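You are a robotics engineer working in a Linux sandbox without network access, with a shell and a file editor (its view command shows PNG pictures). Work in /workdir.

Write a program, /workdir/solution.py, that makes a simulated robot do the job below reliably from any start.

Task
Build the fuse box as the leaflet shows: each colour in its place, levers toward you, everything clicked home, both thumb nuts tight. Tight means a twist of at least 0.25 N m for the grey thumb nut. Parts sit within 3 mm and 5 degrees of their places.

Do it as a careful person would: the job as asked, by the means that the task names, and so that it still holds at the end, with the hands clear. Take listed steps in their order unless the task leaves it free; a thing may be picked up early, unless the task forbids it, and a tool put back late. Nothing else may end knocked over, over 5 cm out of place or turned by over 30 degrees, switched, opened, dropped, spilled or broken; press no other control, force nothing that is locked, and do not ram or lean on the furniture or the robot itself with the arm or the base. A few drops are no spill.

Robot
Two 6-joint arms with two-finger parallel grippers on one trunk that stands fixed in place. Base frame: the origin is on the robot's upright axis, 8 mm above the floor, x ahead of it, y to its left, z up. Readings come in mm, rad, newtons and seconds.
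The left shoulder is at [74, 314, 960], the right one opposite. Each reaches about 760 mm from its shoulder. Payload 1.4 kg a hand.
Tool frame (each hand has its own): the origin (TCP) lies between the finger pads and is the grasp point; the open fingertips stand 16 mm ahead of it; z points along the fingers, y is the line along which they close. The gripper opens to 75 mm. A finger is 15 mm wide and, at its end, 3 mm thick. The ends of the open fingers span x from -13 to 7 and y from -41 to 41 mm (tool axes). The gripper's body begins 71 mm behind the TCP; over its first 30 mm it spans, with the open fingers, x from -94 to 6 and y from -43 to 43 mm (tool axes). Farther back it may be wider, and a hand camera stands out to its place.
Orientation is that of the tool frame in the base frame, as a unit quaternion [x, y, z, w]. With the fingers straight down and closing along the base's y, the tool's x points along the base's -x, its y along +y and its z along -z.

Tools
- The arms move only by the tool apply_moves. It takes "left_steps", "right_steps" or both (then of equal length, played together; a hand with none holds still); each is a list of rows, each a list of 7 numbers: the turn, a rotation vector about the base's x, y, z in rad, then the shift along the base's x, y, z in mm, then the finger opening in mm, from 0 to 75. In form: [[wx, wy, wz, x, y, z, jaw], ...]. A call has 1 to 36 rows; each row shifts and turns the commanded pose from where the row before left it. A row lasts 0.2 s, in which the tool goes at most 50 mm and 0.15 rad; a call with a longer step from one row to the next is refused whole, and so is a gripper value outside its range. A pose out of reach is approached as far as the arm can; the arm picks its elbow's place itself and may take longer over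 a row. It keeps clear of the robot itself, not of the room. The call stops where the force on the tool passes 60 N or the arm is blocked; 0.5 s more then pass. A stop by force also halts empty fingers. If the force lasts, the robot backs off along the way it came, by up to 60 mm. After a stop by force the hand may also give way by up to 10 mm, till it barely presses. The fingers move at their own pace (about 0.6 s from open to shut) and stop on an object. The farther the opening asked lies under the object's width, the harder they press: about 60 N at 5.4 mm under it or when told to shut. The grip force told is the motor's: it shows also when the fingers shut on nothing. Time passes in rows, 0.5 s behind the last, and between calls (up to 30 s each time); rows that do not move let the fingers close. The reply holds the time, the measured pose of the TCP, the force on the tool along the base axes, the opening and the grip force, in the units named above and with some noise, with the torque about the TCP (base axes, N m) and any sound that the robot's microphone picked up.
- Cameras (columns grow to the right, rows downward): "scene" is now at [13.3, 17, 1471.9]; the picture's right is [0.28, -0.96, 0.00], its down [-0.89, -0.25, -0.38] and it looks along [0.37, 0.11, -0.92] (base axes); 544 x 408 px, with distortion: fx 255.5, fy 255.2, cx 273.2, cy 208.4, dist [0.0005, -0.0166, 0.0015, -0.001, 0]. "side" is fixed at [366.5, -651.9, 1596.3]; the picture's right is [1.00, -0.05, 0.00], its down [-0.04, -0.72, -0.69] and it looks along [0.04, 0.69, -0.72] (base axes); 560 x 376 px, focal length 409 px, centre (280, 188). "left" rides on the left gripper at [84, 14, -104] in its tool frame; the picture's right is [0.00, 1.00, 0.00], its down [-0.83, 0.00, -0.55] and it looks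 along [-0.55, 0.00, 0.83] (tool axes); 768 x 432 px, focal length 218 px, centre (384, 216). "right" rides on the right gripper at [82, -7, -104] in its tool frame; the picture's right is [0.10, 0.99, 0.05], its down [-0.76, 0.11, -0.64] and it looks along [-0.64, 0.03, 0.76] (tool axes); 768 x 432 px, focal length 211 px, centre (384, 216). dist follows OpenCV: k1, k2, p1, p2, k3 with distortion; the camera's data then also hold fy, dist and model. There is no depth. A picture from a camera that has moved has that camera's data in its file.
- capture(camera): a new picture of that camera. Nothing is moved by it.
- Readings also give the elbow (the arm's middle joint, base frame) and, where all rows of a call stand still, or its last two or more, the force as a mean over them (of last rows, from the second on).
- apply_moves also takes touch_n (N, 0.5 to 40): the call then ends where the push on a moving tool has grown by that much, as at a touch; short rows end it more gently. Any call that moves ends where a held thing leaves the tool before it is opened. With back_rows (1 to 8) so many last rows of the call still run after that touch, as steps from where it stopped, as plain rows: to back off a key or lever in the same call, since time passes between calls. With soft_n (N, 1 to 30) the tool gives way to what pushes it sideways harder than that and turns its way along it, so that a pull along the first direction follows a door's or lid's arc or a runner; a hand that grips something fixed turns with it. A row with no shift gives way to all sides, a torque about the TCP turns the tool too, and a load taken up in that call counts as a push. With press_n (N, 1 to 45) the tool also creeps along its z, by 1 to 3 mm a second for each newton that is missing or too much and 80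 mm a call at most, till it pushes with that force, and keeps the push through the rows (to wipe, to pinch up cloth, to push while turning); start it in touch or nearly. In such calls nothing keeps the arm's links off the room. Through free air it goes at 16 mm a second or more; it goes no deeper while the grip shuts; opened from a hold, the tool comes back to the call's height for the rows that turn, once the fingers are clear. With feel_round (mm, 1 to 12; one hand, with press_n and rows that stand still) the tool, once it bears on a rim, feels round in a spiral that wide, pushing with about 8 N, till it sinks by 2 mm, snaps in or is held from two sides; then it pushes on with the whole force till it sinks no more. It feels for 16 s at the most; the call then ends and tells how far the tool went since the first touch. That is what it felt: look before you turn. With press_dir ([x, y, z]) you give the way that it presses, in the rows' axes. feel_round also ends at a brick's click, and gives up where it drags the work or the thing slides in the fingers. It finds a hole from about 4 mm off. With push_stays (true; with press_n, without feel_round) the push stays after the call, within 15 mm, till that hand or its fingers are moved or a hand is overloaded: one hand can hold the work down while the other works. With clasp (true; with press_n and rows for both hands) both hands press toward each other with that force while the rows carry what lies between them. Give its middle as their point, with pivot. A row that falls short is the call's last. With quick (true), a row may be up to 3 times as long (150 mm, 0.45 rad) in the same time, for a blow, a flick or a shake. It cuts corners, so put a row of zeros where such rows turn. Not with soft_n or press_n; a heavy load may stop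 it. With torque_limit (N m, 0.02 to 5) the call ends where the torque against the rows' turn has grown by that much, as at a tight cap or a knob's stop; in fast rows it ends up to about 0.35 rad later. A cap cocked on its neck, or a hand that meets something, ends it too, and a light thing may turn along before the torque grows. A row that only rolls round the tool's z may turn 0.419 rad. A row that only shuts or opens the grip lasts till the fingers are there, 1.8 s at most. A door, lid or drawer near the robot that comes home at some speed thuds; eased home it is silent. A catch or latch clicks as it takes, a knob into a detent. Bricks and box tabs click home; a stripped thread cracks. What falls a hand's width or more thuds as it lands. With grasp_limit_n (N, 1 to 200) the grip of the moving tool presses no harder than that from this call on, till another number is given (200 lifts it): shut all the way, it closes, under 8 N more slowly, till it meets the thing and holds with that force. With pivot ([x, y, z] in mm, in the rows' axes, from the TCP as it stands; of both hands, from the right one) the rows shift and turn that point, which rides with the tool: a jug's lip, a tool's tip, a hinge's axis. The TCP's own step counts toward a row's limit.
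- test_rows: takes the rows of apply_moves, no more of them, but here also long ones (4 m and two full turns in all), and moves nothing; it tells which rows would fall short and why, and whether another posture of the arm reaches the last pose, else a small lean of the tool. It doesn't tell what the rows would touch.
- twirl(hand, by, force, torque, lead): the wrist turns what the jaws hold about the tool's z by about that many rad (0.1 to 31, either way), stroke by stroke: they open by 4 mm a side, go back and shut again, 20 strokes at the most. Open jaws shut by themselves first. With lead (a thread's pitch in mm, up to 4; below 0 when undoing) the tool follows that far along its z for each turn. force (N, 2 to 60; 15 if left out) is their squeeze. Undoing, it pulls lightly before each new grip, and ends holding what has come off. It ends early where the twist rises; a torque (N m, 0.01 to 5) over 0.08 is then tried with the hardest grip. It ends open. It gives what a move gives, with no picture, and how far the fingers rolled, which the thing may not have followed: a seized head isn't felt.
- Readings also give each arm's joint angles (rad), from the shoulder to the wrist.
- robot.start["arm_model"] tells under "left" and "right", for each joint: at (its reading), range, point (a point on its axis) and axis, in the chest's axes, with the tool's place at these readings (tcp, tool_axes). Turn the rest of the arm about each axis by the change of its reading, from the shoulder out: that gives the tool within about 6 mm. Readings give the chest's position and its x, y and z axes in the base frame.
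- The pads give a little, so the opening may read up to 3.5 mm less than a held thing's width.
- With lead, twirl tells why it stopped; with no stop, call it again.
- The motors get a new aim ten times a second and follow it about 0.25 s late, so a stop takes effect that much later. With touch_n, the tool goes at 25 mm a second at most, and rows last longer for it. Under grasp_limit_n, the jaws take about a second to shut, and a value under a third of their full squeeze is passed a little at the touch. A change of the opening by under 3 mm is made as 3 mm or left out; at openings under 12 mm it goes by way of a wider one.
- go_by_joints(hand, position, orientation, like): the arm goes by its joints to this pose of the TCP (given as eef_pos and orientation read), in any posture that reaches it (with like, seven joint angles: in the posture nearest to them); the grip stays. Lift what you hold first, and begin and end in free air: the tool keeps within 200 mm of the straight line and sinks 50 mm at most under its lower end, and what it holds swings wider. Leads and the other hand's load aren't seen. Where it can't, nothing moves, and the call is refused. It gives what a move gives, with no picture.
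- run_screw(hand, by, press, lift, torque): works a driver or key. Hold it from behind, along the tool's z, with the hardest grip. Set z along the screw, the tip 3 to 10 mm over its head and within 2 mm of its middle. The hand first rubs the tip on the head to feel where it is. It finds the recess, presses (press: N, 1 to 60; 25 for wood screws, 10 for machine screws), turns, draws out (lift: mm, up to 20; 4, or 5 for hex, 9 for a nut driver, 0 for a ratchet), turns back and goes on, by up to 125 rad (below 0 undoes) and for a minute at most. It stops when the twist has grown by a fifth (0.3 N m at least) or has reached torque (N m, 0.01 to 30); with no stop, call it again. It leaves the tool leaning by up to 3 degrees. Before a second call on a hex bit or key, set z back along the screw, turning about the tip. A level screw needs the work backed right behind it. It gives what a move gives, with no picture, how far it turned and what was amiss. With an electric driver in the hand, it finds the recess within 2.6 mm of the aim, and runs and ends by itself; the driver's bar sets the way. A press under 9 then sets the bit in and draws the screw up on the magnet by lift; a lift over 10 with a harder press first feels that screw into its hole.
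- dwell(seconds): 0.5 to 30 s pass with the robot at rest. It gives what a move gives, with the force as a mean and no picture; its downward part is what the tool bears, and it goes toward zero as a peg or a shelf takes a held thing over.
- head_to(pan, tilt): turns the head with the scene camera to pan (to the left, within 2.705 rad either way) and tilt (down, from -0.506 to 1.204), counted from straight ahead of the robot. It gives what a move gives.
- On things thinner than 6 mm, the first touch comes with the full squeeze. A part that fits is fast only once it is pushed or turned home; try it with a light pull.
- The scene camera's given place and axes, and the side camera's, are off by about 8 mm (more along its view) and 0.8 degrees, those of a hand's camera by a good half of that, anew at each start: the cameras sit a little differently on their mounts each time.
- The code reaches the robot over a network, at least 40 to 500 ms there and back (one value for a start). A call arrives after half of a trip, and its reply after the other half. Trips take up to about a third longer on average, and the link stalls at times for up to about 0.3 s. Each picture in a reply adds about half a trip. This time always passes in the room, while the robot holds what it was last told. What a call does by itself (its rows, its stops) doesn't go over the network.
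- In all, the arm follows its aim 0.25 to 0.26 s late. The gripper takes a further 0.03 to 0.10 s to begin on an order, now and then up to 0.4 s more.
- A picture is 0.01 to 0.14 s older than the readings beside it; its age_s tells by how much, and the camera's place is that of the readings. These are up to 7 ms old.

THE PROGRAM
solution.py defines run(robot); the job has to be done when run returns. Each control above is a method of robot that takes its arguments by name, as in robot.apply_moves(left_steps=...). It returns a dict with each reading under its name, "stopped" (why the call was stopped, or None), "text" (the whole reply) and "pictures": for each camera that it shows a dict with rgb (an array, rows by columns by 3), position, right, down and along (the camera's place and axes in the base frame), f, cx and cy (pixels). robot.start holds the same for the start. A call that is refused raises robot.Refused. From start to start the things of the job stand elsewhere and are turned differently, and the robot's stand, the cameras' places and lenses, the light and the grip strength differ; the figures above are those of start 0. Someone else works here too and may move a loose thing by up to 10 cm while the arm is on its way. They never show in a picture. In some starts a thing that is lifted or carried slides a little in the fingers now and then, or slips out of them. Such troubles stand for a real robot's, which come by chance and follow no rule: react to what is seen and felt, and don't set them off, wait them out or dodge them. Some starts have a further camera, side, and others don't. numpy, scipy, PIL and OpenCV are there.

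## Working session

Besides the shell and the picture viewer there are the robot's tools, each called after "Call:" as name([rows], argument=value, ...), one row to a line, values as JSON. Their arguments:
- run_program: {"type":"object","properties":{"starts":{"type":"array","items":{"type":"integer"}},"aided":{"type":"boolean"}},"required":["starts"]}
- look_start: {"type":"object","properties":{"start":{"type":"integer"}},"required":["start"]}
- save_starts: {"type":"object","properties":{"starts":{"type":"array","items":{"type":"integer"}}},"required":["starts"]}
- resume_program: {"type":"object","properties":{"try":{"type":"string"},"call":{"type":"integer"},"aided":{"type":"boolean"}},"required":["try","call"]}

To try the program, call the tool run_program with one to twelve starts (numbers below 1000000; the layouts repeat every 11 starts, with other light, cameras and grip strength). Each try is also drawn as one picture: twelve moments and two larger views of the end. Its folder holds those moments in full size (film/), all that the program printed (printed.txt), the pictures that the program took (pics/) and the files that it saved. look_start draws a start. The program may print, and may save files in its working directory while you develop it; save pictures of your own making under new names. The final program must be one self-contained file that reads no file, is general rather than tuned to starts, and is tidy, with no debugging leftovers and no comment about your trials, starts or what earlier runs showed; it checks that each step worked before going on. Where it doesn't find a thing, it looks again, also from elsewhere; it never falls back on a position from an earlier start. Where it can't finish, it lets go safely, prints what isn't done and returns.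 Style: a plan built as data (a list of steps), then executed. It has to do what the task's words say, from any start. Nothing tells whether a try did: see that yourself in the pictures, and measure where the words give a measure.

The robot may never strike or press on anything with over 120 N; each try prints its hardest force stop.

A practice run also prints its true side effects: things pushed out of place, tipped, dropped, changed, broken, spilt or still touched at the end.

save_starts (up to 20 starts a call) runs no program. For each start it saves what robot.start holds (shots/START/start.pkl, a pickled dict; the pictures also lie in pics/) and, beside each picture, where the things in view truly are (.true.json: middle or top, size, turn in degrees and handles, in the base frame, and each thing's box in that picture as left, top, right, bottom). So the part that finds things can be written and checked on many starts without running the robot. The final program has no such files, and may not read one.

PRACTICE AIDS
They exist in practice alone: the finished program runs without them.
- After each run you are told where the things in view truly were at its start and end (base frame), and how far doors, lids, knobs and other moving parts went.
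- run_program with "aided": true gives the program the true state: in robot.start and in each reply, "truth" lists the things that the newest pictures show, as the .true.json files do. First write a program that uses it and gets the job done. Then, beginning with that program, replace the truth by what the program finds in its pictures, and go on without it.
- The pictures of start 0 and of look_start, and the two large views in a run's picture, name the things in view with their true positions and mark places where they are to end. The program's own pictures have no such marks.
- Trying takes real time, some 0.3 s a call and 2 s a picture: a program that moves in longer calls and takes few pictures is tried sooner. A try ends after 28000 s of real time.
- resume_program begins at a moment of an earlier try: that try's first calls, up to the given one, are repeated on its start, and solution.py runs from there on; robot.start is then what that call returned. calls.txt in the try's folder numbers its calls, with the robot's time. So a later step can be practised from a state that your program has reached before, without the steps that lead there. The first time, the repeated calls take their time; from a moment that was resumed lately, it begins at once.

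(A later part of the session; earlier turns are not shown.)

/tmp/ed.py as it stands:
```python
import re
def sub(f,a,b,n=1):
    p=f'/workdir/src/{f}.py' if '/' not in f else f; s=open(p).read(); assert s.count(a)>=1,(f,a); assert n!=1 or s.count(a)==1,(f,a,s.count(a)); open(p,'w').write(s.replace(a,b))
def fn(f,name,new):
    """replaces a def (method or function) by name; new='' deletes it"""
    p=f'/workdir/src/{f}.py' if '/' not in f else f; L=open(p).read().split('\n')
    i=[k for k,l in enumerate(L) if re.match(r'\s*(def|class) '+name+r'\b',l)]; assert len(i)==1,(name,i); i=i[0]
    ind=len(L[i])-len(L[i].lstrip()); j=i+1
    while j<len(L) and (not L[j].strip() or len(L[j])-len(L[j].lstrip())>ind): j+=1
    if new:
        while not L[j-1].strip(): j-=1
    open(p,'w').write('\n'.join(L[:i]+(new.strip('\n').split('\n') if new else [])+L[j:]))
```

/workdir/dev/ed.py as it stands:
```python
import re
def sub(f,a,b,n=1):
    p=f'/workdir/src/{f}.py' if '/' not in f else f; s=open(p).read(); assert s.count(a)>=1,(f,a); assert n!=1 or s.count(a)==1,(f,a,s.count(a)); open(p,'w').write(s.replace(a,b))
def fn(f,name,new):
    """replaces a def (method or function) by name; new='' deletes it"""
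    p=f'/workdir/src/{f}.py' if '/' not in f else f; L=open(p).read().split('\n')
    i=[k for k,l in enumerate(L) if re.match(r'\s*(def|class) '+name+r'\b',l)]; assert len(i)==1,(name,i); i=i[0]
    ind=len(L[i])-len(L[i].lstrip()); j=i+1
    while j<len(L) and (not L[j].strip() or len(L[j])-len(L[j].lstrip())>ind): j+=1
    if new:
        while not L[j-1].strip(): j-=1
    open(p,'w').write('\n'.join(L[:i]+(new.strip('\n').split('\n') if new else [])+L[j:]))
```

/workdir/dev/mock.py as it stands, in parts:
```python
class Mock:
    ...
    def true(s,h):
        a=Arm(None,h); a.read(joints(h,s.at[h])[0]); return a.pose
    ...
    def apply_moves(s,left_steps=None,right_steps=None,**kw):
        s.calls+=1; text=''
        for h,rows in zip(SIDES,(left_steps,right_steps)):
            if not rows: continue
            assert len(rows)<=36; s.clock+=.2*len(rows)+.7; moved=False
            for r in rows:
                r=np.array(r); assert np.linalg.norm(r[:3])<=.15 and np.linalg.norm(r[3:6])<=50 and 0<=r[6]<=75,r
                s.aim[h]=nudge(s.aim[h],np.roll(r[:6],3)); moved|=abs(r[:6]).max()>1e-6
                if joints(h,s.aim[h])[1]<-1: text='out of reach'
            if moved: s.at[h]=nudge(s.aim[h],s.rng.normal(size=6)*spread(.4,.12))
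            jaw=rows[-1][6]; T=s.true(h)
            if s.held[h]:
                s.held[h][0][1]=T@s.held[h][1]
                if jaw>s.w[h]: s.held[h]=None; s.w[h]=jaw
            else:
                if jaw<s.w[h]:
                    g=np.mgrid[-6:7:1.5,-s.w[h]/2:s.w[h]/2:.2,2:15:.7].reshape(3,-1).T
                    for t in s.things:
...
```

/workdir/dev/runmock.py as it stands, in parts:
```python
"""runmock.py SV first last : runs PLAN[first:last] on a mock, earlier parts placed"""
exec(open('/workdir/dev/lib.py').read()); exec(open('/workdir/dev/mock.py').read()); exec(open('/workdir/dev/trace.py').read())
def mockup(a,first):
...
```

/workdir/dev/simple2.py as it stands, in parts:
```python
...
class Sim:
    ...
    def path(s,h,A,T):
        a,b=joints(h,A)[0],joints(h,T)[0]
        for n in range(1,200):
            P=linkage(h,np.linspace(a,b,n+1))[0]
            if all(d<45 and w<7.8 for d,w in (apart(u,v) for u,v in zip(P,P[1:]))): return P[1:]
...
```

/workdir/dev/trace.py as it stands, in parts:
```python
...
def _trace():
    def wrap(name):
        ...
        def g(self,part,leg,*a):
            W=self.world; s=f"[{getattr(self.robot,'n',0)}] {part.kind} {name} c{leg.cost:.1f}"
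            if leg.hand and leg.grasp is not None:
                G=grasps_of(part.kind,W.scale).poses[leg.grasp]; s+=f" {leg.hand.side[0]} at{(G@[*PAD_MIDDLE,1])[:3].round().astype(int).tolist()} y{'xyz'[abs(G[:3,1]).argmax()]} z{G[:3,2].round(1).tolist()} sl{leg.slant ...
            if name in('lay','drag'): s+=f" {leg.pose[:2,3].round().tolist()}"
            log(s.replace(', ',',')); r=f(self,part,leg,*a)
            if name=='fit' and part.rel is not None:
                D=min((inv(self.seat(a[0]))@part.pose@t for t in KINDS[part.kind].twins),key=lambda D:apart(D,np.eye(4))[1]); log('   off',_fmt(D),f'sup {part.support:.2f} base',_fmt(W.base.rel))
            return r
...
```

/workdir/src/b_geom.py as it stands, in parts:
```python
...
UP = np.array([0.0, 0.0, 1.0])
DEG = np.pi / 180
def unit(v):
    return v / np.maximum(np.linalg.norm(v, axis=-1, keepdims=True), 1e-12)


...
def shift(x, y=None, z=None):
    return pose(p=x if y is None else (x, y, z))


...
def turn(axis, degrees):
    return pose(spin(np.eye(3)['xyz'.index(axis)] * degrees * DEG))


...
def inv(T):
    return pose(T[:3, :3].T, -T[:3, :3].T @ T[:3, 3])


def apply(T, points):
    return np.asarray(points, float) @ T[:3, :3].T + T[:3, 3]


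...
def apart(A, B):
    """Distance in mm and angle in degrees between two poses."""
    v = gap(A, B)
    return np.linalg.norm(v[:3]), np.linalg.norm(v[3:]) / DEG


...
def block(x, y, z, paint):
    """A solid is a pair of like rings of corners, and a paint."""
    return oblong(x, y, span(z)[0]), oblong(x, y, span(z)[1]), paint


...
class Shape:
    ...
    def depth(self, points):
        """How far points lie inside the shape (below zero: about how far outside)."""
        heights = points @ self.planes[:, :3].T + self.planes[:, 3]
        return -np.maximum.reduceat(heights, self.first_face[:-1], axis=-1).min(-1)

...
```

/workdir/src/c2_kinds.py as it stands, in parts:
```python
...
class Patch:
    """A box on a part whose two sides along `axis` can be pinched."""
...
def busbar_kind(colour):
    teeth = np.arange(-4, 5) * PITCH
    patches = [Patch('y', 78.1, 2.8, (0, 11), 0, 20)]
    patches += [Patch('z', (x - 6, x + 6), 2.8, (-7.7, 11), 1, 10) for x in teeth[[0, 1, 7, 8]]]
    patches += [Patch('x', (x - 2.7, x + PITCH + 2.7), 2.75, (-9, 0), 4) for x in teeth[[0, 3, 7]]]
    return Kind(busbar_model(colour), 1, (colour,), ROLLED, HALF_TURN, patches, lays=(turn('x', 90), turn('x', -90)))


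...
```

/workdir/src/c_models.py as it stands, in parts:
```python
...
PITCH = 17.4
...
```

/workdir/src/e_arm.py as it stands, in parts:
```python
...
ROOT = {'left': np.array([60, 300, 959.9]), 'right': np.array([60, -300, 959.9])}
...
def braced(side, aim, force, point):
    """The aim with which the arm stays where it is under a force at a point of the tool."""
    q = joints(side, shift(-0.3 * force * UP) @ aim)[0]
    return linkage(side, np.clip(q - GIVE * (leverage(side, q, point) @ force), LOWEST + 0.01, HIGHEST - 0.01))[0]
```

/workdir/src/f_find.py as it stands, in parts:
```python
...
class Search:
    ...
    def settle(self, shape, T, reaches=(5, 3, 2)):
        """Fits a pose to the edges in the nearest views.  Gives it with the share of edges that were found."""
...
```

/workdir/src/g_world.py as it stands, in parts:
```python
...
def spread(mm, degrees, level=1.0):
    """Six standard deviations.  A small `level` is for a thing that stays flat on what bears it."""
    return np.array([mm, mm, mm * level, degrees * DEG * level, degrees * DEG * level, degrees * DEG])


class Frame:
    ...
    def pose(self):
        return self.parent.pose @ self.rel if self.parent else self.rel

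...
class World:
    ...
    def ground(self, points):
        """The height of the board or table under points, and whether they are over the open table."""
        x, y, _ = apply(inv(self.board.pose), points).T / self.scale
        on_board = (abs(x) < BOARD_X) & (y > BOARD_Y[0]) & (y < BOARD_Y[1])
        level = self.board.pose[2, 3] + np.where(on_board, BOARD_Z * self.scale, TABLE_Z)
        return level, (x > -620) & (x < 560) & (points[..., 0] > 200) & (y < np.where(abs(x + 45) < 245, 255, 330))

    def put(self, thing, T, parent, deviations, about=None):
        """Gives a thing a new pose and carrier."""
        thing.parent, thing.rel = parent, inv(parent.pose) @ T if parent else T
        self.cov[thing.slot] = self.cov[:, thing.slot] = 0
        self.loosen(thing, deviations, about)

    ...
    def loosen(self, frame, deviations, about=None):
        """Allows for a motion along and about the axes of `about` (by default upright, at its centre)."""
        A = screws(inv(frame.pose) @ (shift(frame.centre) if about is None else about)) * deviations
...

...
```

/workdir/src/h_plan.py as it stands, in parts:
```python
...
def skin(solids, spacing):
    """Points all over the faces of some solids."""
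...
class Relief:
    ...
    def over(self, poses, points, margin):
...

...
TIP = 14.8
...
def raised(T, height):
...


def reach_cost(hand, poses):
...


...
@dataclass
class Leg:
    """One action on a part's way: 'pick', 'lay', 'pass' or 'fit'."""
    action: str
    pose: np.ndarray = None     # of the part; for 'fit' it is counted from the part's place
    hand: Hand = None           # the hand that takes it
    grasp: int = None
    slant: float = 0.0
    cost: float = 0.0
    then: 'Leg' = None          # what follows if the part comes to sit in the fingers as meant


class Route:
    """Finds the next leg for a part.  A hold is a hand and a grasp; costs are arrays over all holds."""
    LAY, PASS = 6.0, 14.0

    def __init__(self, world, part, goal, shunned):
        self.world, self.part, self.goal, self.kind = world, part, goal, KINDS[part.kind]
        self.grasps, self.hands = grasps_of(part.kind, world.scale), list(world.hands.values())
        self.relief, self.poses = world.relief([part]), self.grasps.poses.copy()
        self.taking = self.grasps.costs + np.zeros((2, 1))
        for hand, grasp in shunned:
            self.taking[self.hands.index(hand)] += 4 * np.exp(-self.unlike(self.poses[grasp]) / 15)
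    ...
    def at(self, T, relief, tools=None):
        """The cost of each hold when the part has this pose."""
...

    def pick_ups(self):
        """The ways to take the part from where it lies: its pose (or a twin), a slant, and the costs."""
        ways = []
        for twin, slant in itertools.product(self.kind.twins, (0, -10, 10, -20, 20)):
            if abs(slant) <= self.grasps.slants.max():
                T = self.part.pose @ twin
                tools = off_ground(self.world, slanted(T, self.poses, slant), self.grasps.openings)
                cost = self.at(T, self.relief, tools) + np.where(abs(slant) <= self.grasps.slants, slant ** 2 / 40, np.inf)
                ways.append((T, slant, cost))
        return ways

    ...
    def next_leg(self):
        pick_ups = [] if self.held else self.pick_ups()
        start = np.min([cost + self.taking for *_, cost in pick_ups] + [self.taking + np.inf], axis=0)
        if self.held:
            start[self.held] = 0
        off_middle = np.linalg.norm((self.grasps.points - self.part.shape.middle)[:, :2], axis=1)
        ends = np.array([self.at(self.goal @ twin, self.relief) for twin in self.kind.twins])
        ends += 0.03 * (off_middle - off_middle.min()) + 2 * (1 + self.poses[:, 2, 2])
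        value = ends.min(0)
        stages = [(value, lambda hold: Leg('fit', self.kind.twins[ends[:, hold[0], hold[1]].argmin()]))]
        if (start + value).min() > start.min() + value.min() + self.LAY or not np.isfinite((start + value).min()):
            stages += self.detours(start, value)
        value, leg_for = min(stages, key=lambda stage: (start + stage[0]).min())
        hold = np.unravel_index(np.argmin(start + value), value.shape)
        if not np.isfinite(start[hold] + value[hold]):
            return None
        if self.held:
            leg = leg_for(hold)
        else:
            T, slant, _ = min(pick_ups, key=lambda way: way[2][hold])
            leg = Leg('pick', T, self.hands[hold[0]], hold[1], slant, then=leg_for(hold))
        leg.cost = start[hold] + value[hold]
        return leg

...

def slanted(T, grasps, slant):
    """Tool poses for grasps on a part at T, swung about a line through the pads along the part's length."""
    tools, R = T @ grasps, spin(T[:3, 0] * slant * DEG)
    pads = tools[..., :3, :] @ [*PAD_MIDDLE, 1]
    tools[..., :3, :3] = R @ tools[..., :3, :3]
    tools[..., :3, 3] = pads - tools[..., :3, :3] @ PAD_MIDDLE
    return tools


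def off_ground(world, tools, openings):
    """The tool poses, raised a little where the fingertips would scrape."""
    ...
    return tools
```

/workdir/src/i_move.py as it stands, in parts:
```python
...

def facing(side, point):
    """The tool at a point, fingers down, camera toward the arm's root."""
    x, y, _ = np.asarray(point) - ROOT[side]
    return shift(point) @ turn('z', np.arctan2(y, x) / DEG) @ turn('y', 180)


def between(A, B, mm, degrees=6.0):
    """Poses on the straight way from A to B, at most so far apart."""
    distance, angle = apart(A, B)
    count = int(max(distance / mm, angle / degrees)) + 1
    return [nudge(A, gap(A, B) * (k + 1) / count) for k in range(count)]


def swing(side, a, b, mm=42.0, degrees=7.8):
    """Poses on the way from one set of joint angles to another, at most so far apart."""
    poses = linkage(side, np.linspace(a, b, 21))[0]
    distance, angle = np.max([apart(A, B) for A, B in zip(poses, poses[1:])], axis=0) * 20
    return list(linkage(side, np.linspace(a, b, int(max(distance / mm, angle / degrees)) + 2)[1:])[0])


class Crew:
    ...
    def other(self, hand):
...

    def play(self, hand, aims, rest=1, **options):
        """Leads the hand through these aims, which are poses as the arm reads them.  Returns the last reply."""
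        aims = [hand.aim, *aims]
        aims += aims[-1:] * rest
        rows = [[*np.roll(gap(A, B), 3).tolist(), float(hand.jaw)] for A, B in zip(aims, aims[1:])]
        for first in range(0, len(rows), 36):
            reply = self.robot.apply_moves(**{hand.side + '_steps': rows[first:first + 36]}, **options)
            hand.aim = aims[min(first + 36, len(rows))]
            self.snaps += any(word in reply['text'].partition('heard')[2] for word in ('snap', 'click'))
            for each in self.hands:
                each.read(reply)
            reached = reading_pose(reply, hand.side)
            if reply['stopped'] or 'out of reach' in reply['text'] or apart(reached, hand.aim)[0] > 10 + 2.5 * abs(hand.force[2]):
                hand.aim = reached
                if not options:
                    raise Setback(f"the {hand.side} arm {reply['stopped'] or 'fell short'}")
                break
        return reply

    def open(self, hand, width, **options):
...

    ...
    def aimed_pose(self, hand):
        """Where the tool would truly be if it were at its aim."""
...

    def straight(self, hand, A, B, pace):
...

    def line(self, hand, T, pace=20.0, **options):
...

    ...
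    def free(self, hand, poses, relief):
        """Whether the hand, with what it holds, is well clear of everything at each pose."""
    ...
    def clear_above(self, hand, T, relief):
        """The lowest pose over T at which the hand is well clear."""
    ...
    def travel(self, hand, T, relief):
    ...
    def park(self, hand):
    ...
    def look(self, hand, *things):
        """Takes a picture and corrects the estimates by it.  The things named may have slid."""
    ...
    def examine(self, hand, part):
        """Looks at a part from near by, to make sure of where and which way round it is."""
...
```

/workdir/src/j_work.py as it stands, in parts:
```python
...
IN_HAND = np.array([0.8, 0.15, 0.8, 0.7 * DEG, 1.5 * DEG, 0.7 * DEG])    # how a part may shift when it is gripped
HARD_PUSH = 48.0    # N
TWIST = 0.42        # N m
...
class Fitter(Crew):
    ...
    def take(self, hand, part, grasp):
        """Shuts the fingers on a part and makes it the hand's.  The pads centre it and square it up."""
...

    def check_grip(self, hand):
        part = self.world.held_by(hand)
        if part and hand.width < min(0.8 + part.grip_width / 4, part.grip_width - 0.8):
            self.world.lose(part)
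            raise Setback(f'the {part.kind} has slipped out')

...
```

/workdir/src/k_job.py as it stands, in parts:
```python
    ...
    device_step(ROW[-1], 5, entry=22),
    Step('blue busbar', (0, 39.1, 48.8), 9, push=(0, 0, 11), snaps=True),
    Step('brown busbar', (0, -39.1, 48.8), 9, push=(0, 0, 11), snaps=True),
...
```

```bash
cd /workdir && cat > /tmp/e.py <<'EOF'
import sys; sys.path.insert(0,'/workdir/dev')
from ed import *
sub('c2_kinds',"""    patches = [Patch('y', 78.1, 2.8, (0, 11), 0, 20)]
    patches += [Patch('z', (x - 6, x + 6), 2.8, (-7.7, 11), 1, 10) for x in teeth[[0, 1, 7, 8]]]
    patches += [Patch('x', (x - 2.7, x + PITCH + 2.7), 2.75, (-9, 0), 4) for x in teeth[[0, 3, 7]]]
""","""    patches = [Patch('y', 78.1, 2.8, (0, 11), 0, 35)]
    patches += [Patch('z', (x - 6, x + 6), 2.8, (-7.7, 11), 1, 10) for x in teeth[[0, 1, 7, 8]]]
""")
fn('h_plan','Leg','''
class Leg:
    """One action on a part's way: 'drag', 'pick', 'lay', 'pass' or 'fit'."""
    action: str
    pose: np.ndarray = None     # of the part; for 'fit' counted from its place, for 'drag' of the tool on it
    hand: Hand = None           # the hand that takes it
    grasp: int = None
    slant: float = 0.0
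    way: np.ndarray = None      # by which it is dragged
    cost: float = 0.0
    then: 'Leg' = None          # what follows if the part comes to sit in the fingers as meant
''')
sub('h_plan',"LAY, PASS = 6.0, 14.0","DRAG, LAY, PASS = 3.0, 6.0, 14.0")
fn('h_plan','pick_ups','''
    def pick_ups(self, place, slants=(0, -5, 5, -10, 10, -20, 20, -27, 27, -35, 35)):
        """The ways to take the part from a place: its pose (or a twin), a slant, and the costs."""
        ways, limits = [], self.grasps.slants
        for twin, slant in itertools.product(self.kind.twins, slants):
            if abs(slant) <= limits.max():
                T = place @ twin
                tools = off_ground(self.world, slanted(T, self.poses, slant), self.grasps.openings)
                cost = np.where(abs(slant) <= limits, 12 * (slant / np.maximum(limits, 1)) ** 2, np.inf)
                ways.append((T, slant, cost + self.at(T, self.relief, tools) + self.taking))
        return ways

    def slides(self):
        """The ways in which the part can slide over level ground, each in two stretches; short ones first."""
        shape, axes = self.part.shape, self.world.board.pose[:3, :2].T
        foot = apply(self.part.pose, skin([block(*zip(shape.low + 4, shape.high - 4), 'hand')], 8)) * [1, 1, 0]
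        foot[:, 2] -= np.median(self.relief.over(np.eye(4)[None], foot, 0))
        grid = np.moveaxis(np.mgrid[-70:71, -20:21], 0, -1) * 10
        poses = np.array([shift(step @ axes) for step in grid.reshape(-1, 2)])
        close, wide = (self.relief.over(poses, foot, margin).reshape(*grid.shape[:2], -1) for margin in (0, 4))
        narrow = (close.min(2) > -0.6) & (close.max(2) < 2.5)
        roomy = narrow & (wide.min(2) > -16.6)

        def reached(free, axis):
            blocks = np.cumsum(~free, axis)
            return free & (blocks == blocks.take([free.shape[axis] // 2], axis))

        ways = []
        for first, second in ((0, 1), (1, 0)):
            ends = reached(narrow, first).take([narrow.shape[second] // 2], second) & reached(roomy, second)
            ways += [(end[first] * axes[first], end[second] * axes[second]) for end in grid[ends] if end[first] and not (end % 20).any()]
        return sorted(ways, key=lambda way: np.linalg.norm(way, axis=1).sum())

    def drag(self, limit):
        """A leg that slides the part toward a place where it is taken at a cost under the limit, if it lies flat."""
        shape, T, best = self.part.shape, self.part.pose, None
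        if abs(T[2, np.argmin(shape.high - shape.low)]) < 0.95:
            return None
        for way in self.slides():
            cost = self.DRAG + np.linalg.norm(way, axis=1).sum() / 60
            if cost + self.taking.min() > limit:
                break
            cost += min(costs.min() for *_, costs in self.pick_ups(shift(sum(way)) @ T, [0]))
            leg = cost < limit and self.fingertip_leg(way[0])
            if leg:
                best, limit = leg, cost
        return best

    def fingertip_leg(self, way):
        """The leg in which a fingertip on the part's bulkiest solid draws it farthest along a straight way."""
        shape, T = self.part.shape, self.part.pose
        centre, half = (a[np.argmax(shape.boxes[1].prod(1))] for a in shape.boxes)
        height, length = (shape.high - shape.low).min(), min(np.linalg.norm(way), 200)
        steps, found = np.array([shift(unit(way) * d) for d in np.arange(0, length + 1, 10)]), []
        turns = np.array([turn('y', -pitch) @ turn('z', roll) for pitch in range(0, 56, 4) for roll in (-100, -90, -60, 0, 60, 90, 100)])
        for hand, end in itertools.product(self.hands, (0, -0.5, 0.5, -1, 1)):
            point = apply(T, centre + end * np.maximum(half - 15, 0) * (half == half.max())) - 0.3 * height * unit(way)
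            point[2] = self.world.ground(self.part.centre)[0] + min(height, height / 2 + (point - self.part.centre)[2] + abs(T[2, :3]) @ half + 3)
            tools = on_tiptoe(facing(hand.side, point + unit(way) * length / 2) @ turns, point)
            poses = (steps[:, None] @ tools).reshape(-1, 4, 4)
            cost = np.maximum(reach_cost(hand, poses), reach_cost(hand, raised(poses, -15)))
            cost[np.isfinite(cost)] += self.relief.cost(poses[np.isfinite(cost)], 0, 1)
            cost = np.maximum.accumulate(cost.reshape(len(steps), -1)) + 3 * (1 + tools[:, 2, 2]) + 0.3 * abs(end)
            cost = cost[1:] + 8 * len(steps) / np.arange(1, len(steps))[:, None]
            count, k = np.unravel_index(np.argmin(cost), cost.shape)
            found.append(Leg('drag', inv(T) @ tools[k], hand, way=steps[count + 1, :3, 3], cost=cost[count, k]))
        leg = min(found, key=lambda leg: leg.cost)
        return leg if np.isfinite(leg.cost) else None
''')
sub('h_plan',"""        pick_ups = [] if self.held else self.pick_ups()
        start = np.min([cost + self.taking for *_, cost in pick_ups] + [self.taking + np.inf], axis=0)
        if self.held:
            start[self.held] = 0
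""","""        pick_ups = [] if self.held else self.pick_ups(self.part.pose)
        start = np.min([cost for *_, cost in pick_ups] + [self.taking + np.inf], axis=0)
        if self.held:
            start[self.held] = 0
        elif start.min() > self.taking.min() + self.DRAG + 2 and (leg := self.drag(start.min())):
            return leg
""")
sub('h_plan','''def slanted(T, grasps, slant):''','''def facing(side, point):
    """The tool at a point, fingers down, camera toward the arm's root."""
    x, y, _ = np.asarray(point) - ROOT[side]
    return shift(point) @ turn('z', np.arctan2(y, x) / DEG) @ turn('y', 180)


def lowest_tip(tools):
    """The point (tool frame) with which the shut fingertips would touch level ground."""
    return np.clip(-8 * tools[..., 2, :3], -1, 1) * [5.8, 2.4, 0] + TIP * UP


def on_tiptoe(tools, point):
    """The tool poses, shifted so that their shut fingertips touch a point."""
    tools = tools.copy()
    tools[:, :3, 3] = point - np.einsum('nij,nj->ni', tools[:, :3, :3], lowest_tip(tools))
    return tools


def slanted(T, grasps, slant):''')
fn('i_move','facing','')
sub('i_move',"apart(reached, hand.aim)[0] > 10 + 2.5 * abs(hand.force[2])","apart(reached, hand.aim)[0] > slack + 2.5 * abs(hand.force[2])")
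sub('i_move',"def play(self, hand, aims, rest=1, **options):","def play(self, hand, aims, rest=1, slack=10, **options):")
sub('j_work','''    def check_grip(self, hand):''','''    def drag(self, part, leg):
        """Sets the shut fingertips lightly on a part and slides it along."""
        world, hand, relief = self.world, leg.hand, self.world.relief()
        self.park(self.other(hand))
        self.open(hand, 0)
        start = part.pose @ leg.pose
        tip = lowest_tip(start)

        def tool(height):
            return shift((apply(part.pose @ leg.pose, tip) - apply(start, tip)) * [1, 1, 0] + height * UP) @ start

        world.loosen(part, spread(1.5, 60 / part.shape.radius, 0.2))
        self.travel(hand, self.clear_above(hand, tool(16), relief), relief)
        self.examine(hand, part)
        self.line(hand, tool(4), 8)
        self.look(hand)
        self.settle(hand, tool(2), 1.0, [tip], 4)
        loads = [braced(hand.side, hand.aim, share * LIGHT_PUSH * UP, tip) for share in np.linspace(0, 1, 5)]
        way = self.straight(hand, raised(self.aimed_pose(hand), -2), shift(leg.way) @ tool(0), 7)
        loads += [braced(hand.side, aim, LIGHT_PUSH * (UP - 0.3 * unit(leg.way)), tip) for aim in way]
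        self.play(hand, loads, rest=2, slack=30)
        self.play(hand, between(hand.aim, way[-1], 4, 1), slack=30)
        world.put(part, shift(leg.way) @ part.pose, world.board, spread(4, 5, 0.1))
        self.line(hand, self.clear_above(hand, raised(self.aimed_pose(hand), 16), world.relief()), 6)
        self.examine(hand, part)

    def check_grip(self, hand):''')
sub('j_work',"HARD_PUSH = 48.0    # N","LIGHT_PUSH, HARD_PUSH = 5.0, 48.0   # N")
sub('k_job',"9, push=(0, 0, 11), snaps=True)","9, push=(0, 0, 11))",2)
sub('/workdir/dev/trace.py',"""            if name in('lay','drag'): s+=f" {leg.pose[:2,3].round().tolist()}\"""","""            if name=='lay': s+=f" {leg.pose[:2,3].round().tolist()}"
            if name=='drag': s+=f" {leg.hand.side[0]} from{apply(inv(W.board.pose),part.centre).round().tolist()} by{(leg.way@W.board.pose[:3,:3]).round().tolist()} at{apply(leg.pose,[0,0,TIP]).round().tolist()} lean{np.degrees(np.arccos(-(part.pose@leg.pose)[2,2])):.0f}\"""")
sub('/workdir/dev/mock.py',"""            if moved: s.at[h]""","""            if s.w[h]<.1 and len(rows)>6 and rows[-1][6]==0:
                tip=apply(s.true(h),[0,0,TIP]); s.at[h]=s.aim[h]; d=(apply(s.true(h),[0,0,TIP])-tip)
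                for t in s.things:
                    if len(t)<3 and d[2]<-4 and s.sh[t[0]].depth(apply(inv(t[1]),tip-np.arange(3,10)[:,None]*UP)).max()>0: s.dragged=t,tip,t[1]
            if getattr(s,'dragged',None):
                t,tip,T0=s.dragged; s.at[h]=s.aim[h]; d=(apply(s.true(h),[0,0,TIP])-tip)
                if d[2]>5: s.dragged=None
                else: t[1]=shift(d*[1,1,0])@T0
            if moved: s.at[h]""")
EOF
python3 /tmp/e.py; export OMP_NUM_THREADS=1; (timeout 550 python3 dev/runmock.py 13 15 9_5 12_7 12_4 17_0 14_2 > /tmp/m1.txt 2>&1 &  timeout 550 python3 dev/runmock.py 13 15 15_1 11_9 9_10 17_3 > /tmp/m2.txt 2>&1; wait); grep -hv "^   off" /tmp/m1.txt /tmp/m2.txt | cut -c1-150
```

```text
[0] blue busbar fit c20.1
Traceback (most recent call last):
  File "/workdir/dev/runmock.py", line 18, in <module>
    if not F.bring(step): print('FAILED',step.kind)
           ~~~~~~~^^^^^^
  File "/workdir/src/j_work.py", line 392, in bring
    self.fit(part, leg, step)
    ~~~~~~~~^^^^^^^^^^^^^^^^^
  File "<string>", line 18, in g
  File "/workdir/src/j_work.py", line 186, in fit
    self.travel(hand, self.clear_above(hand, tool(step.entry, step.aside), relief), relief)
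                      ~~~~~~~~~~~~~~~~^^^^^^^^^^^^^^^^^^^^^^^^^^^^^^^^^^^^^^^^^^^^
  File "/workdir/src/i_move.py", line 124, in clear_above
    return poses[np.argmax(np.r_[self.free(hand, poses, relief)[:-1], True])]
                                 ~~~~~~~~~^^^^^^^^^^^^^^^^^^^^^
  File "/workdir/src/i_move.py", line 116, in free
    clear = np.isfinite(relief.cost(poses, hand.width, 3) + relief.cost(poses, max(hand.jaw, hand.width), 3))
                                           ^^^^^^^^^^
AttributeError: 'Thing' object has no attribute 'width'
[0] blue busbar pick c5.4 l at[0,0,7] yy z[0.0,0.0,-1.0] sl20 lean3
[0] blue busbar fit c0.0
brown busbar: no way to bring it is found
brown busbar: no way to bring it is found
brown busbar: no way to bring it is found
brown busbar: no way to bring it is found
FAILED brown busbar
start 15_1 calls 19 pics 12 time 7
[0] blue busbar fit c9.4
Traceback (most recent call last):
  File "/workdir/dev/runmock.py", line 18, in <module>
    if not F.bring(step): print('FAILED',step.kind)
           ~~~~~~~^^^^^^
  File "/workdir/src/j_work.py", line 392, in bring
    self.fit(part, leg, step)
    ~~~~~~~~^^^^^^^^^^^^^^^^^
  File "<string>", line 18, in g
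  File "/workdir/src/j_work.py", line 186, in fit
    self.travel(hand, self.clear_above(hand, tool(step.entry, step.aside), relief), relief)
                      ~~~~~~~~~~~~~~~~^^^^^^^^^^^^^^^^^^^^^^^^^^^^^^^^^^^^^^^^^^^^
  File "/workdir/src/i_move.py", line 124, in clear_above
    return poses[np.argmax(np.r_[self.free(hand, poses, relief)[:-1], True])]
                                 ~~~~~~~~~^^^^^^^^^^^^^^^^^^^^^
  File "/workdir/src/i_move.py", line 116, in free
    clear = np.isfinite(relief.cost(poses, hand.width, 3) + relief.cost(poses, max(hand.jaw, hand.width), 3))
                                           ^^^^^^^^^^
AttributeError: 'Thing' object has no attribute 'width'
```

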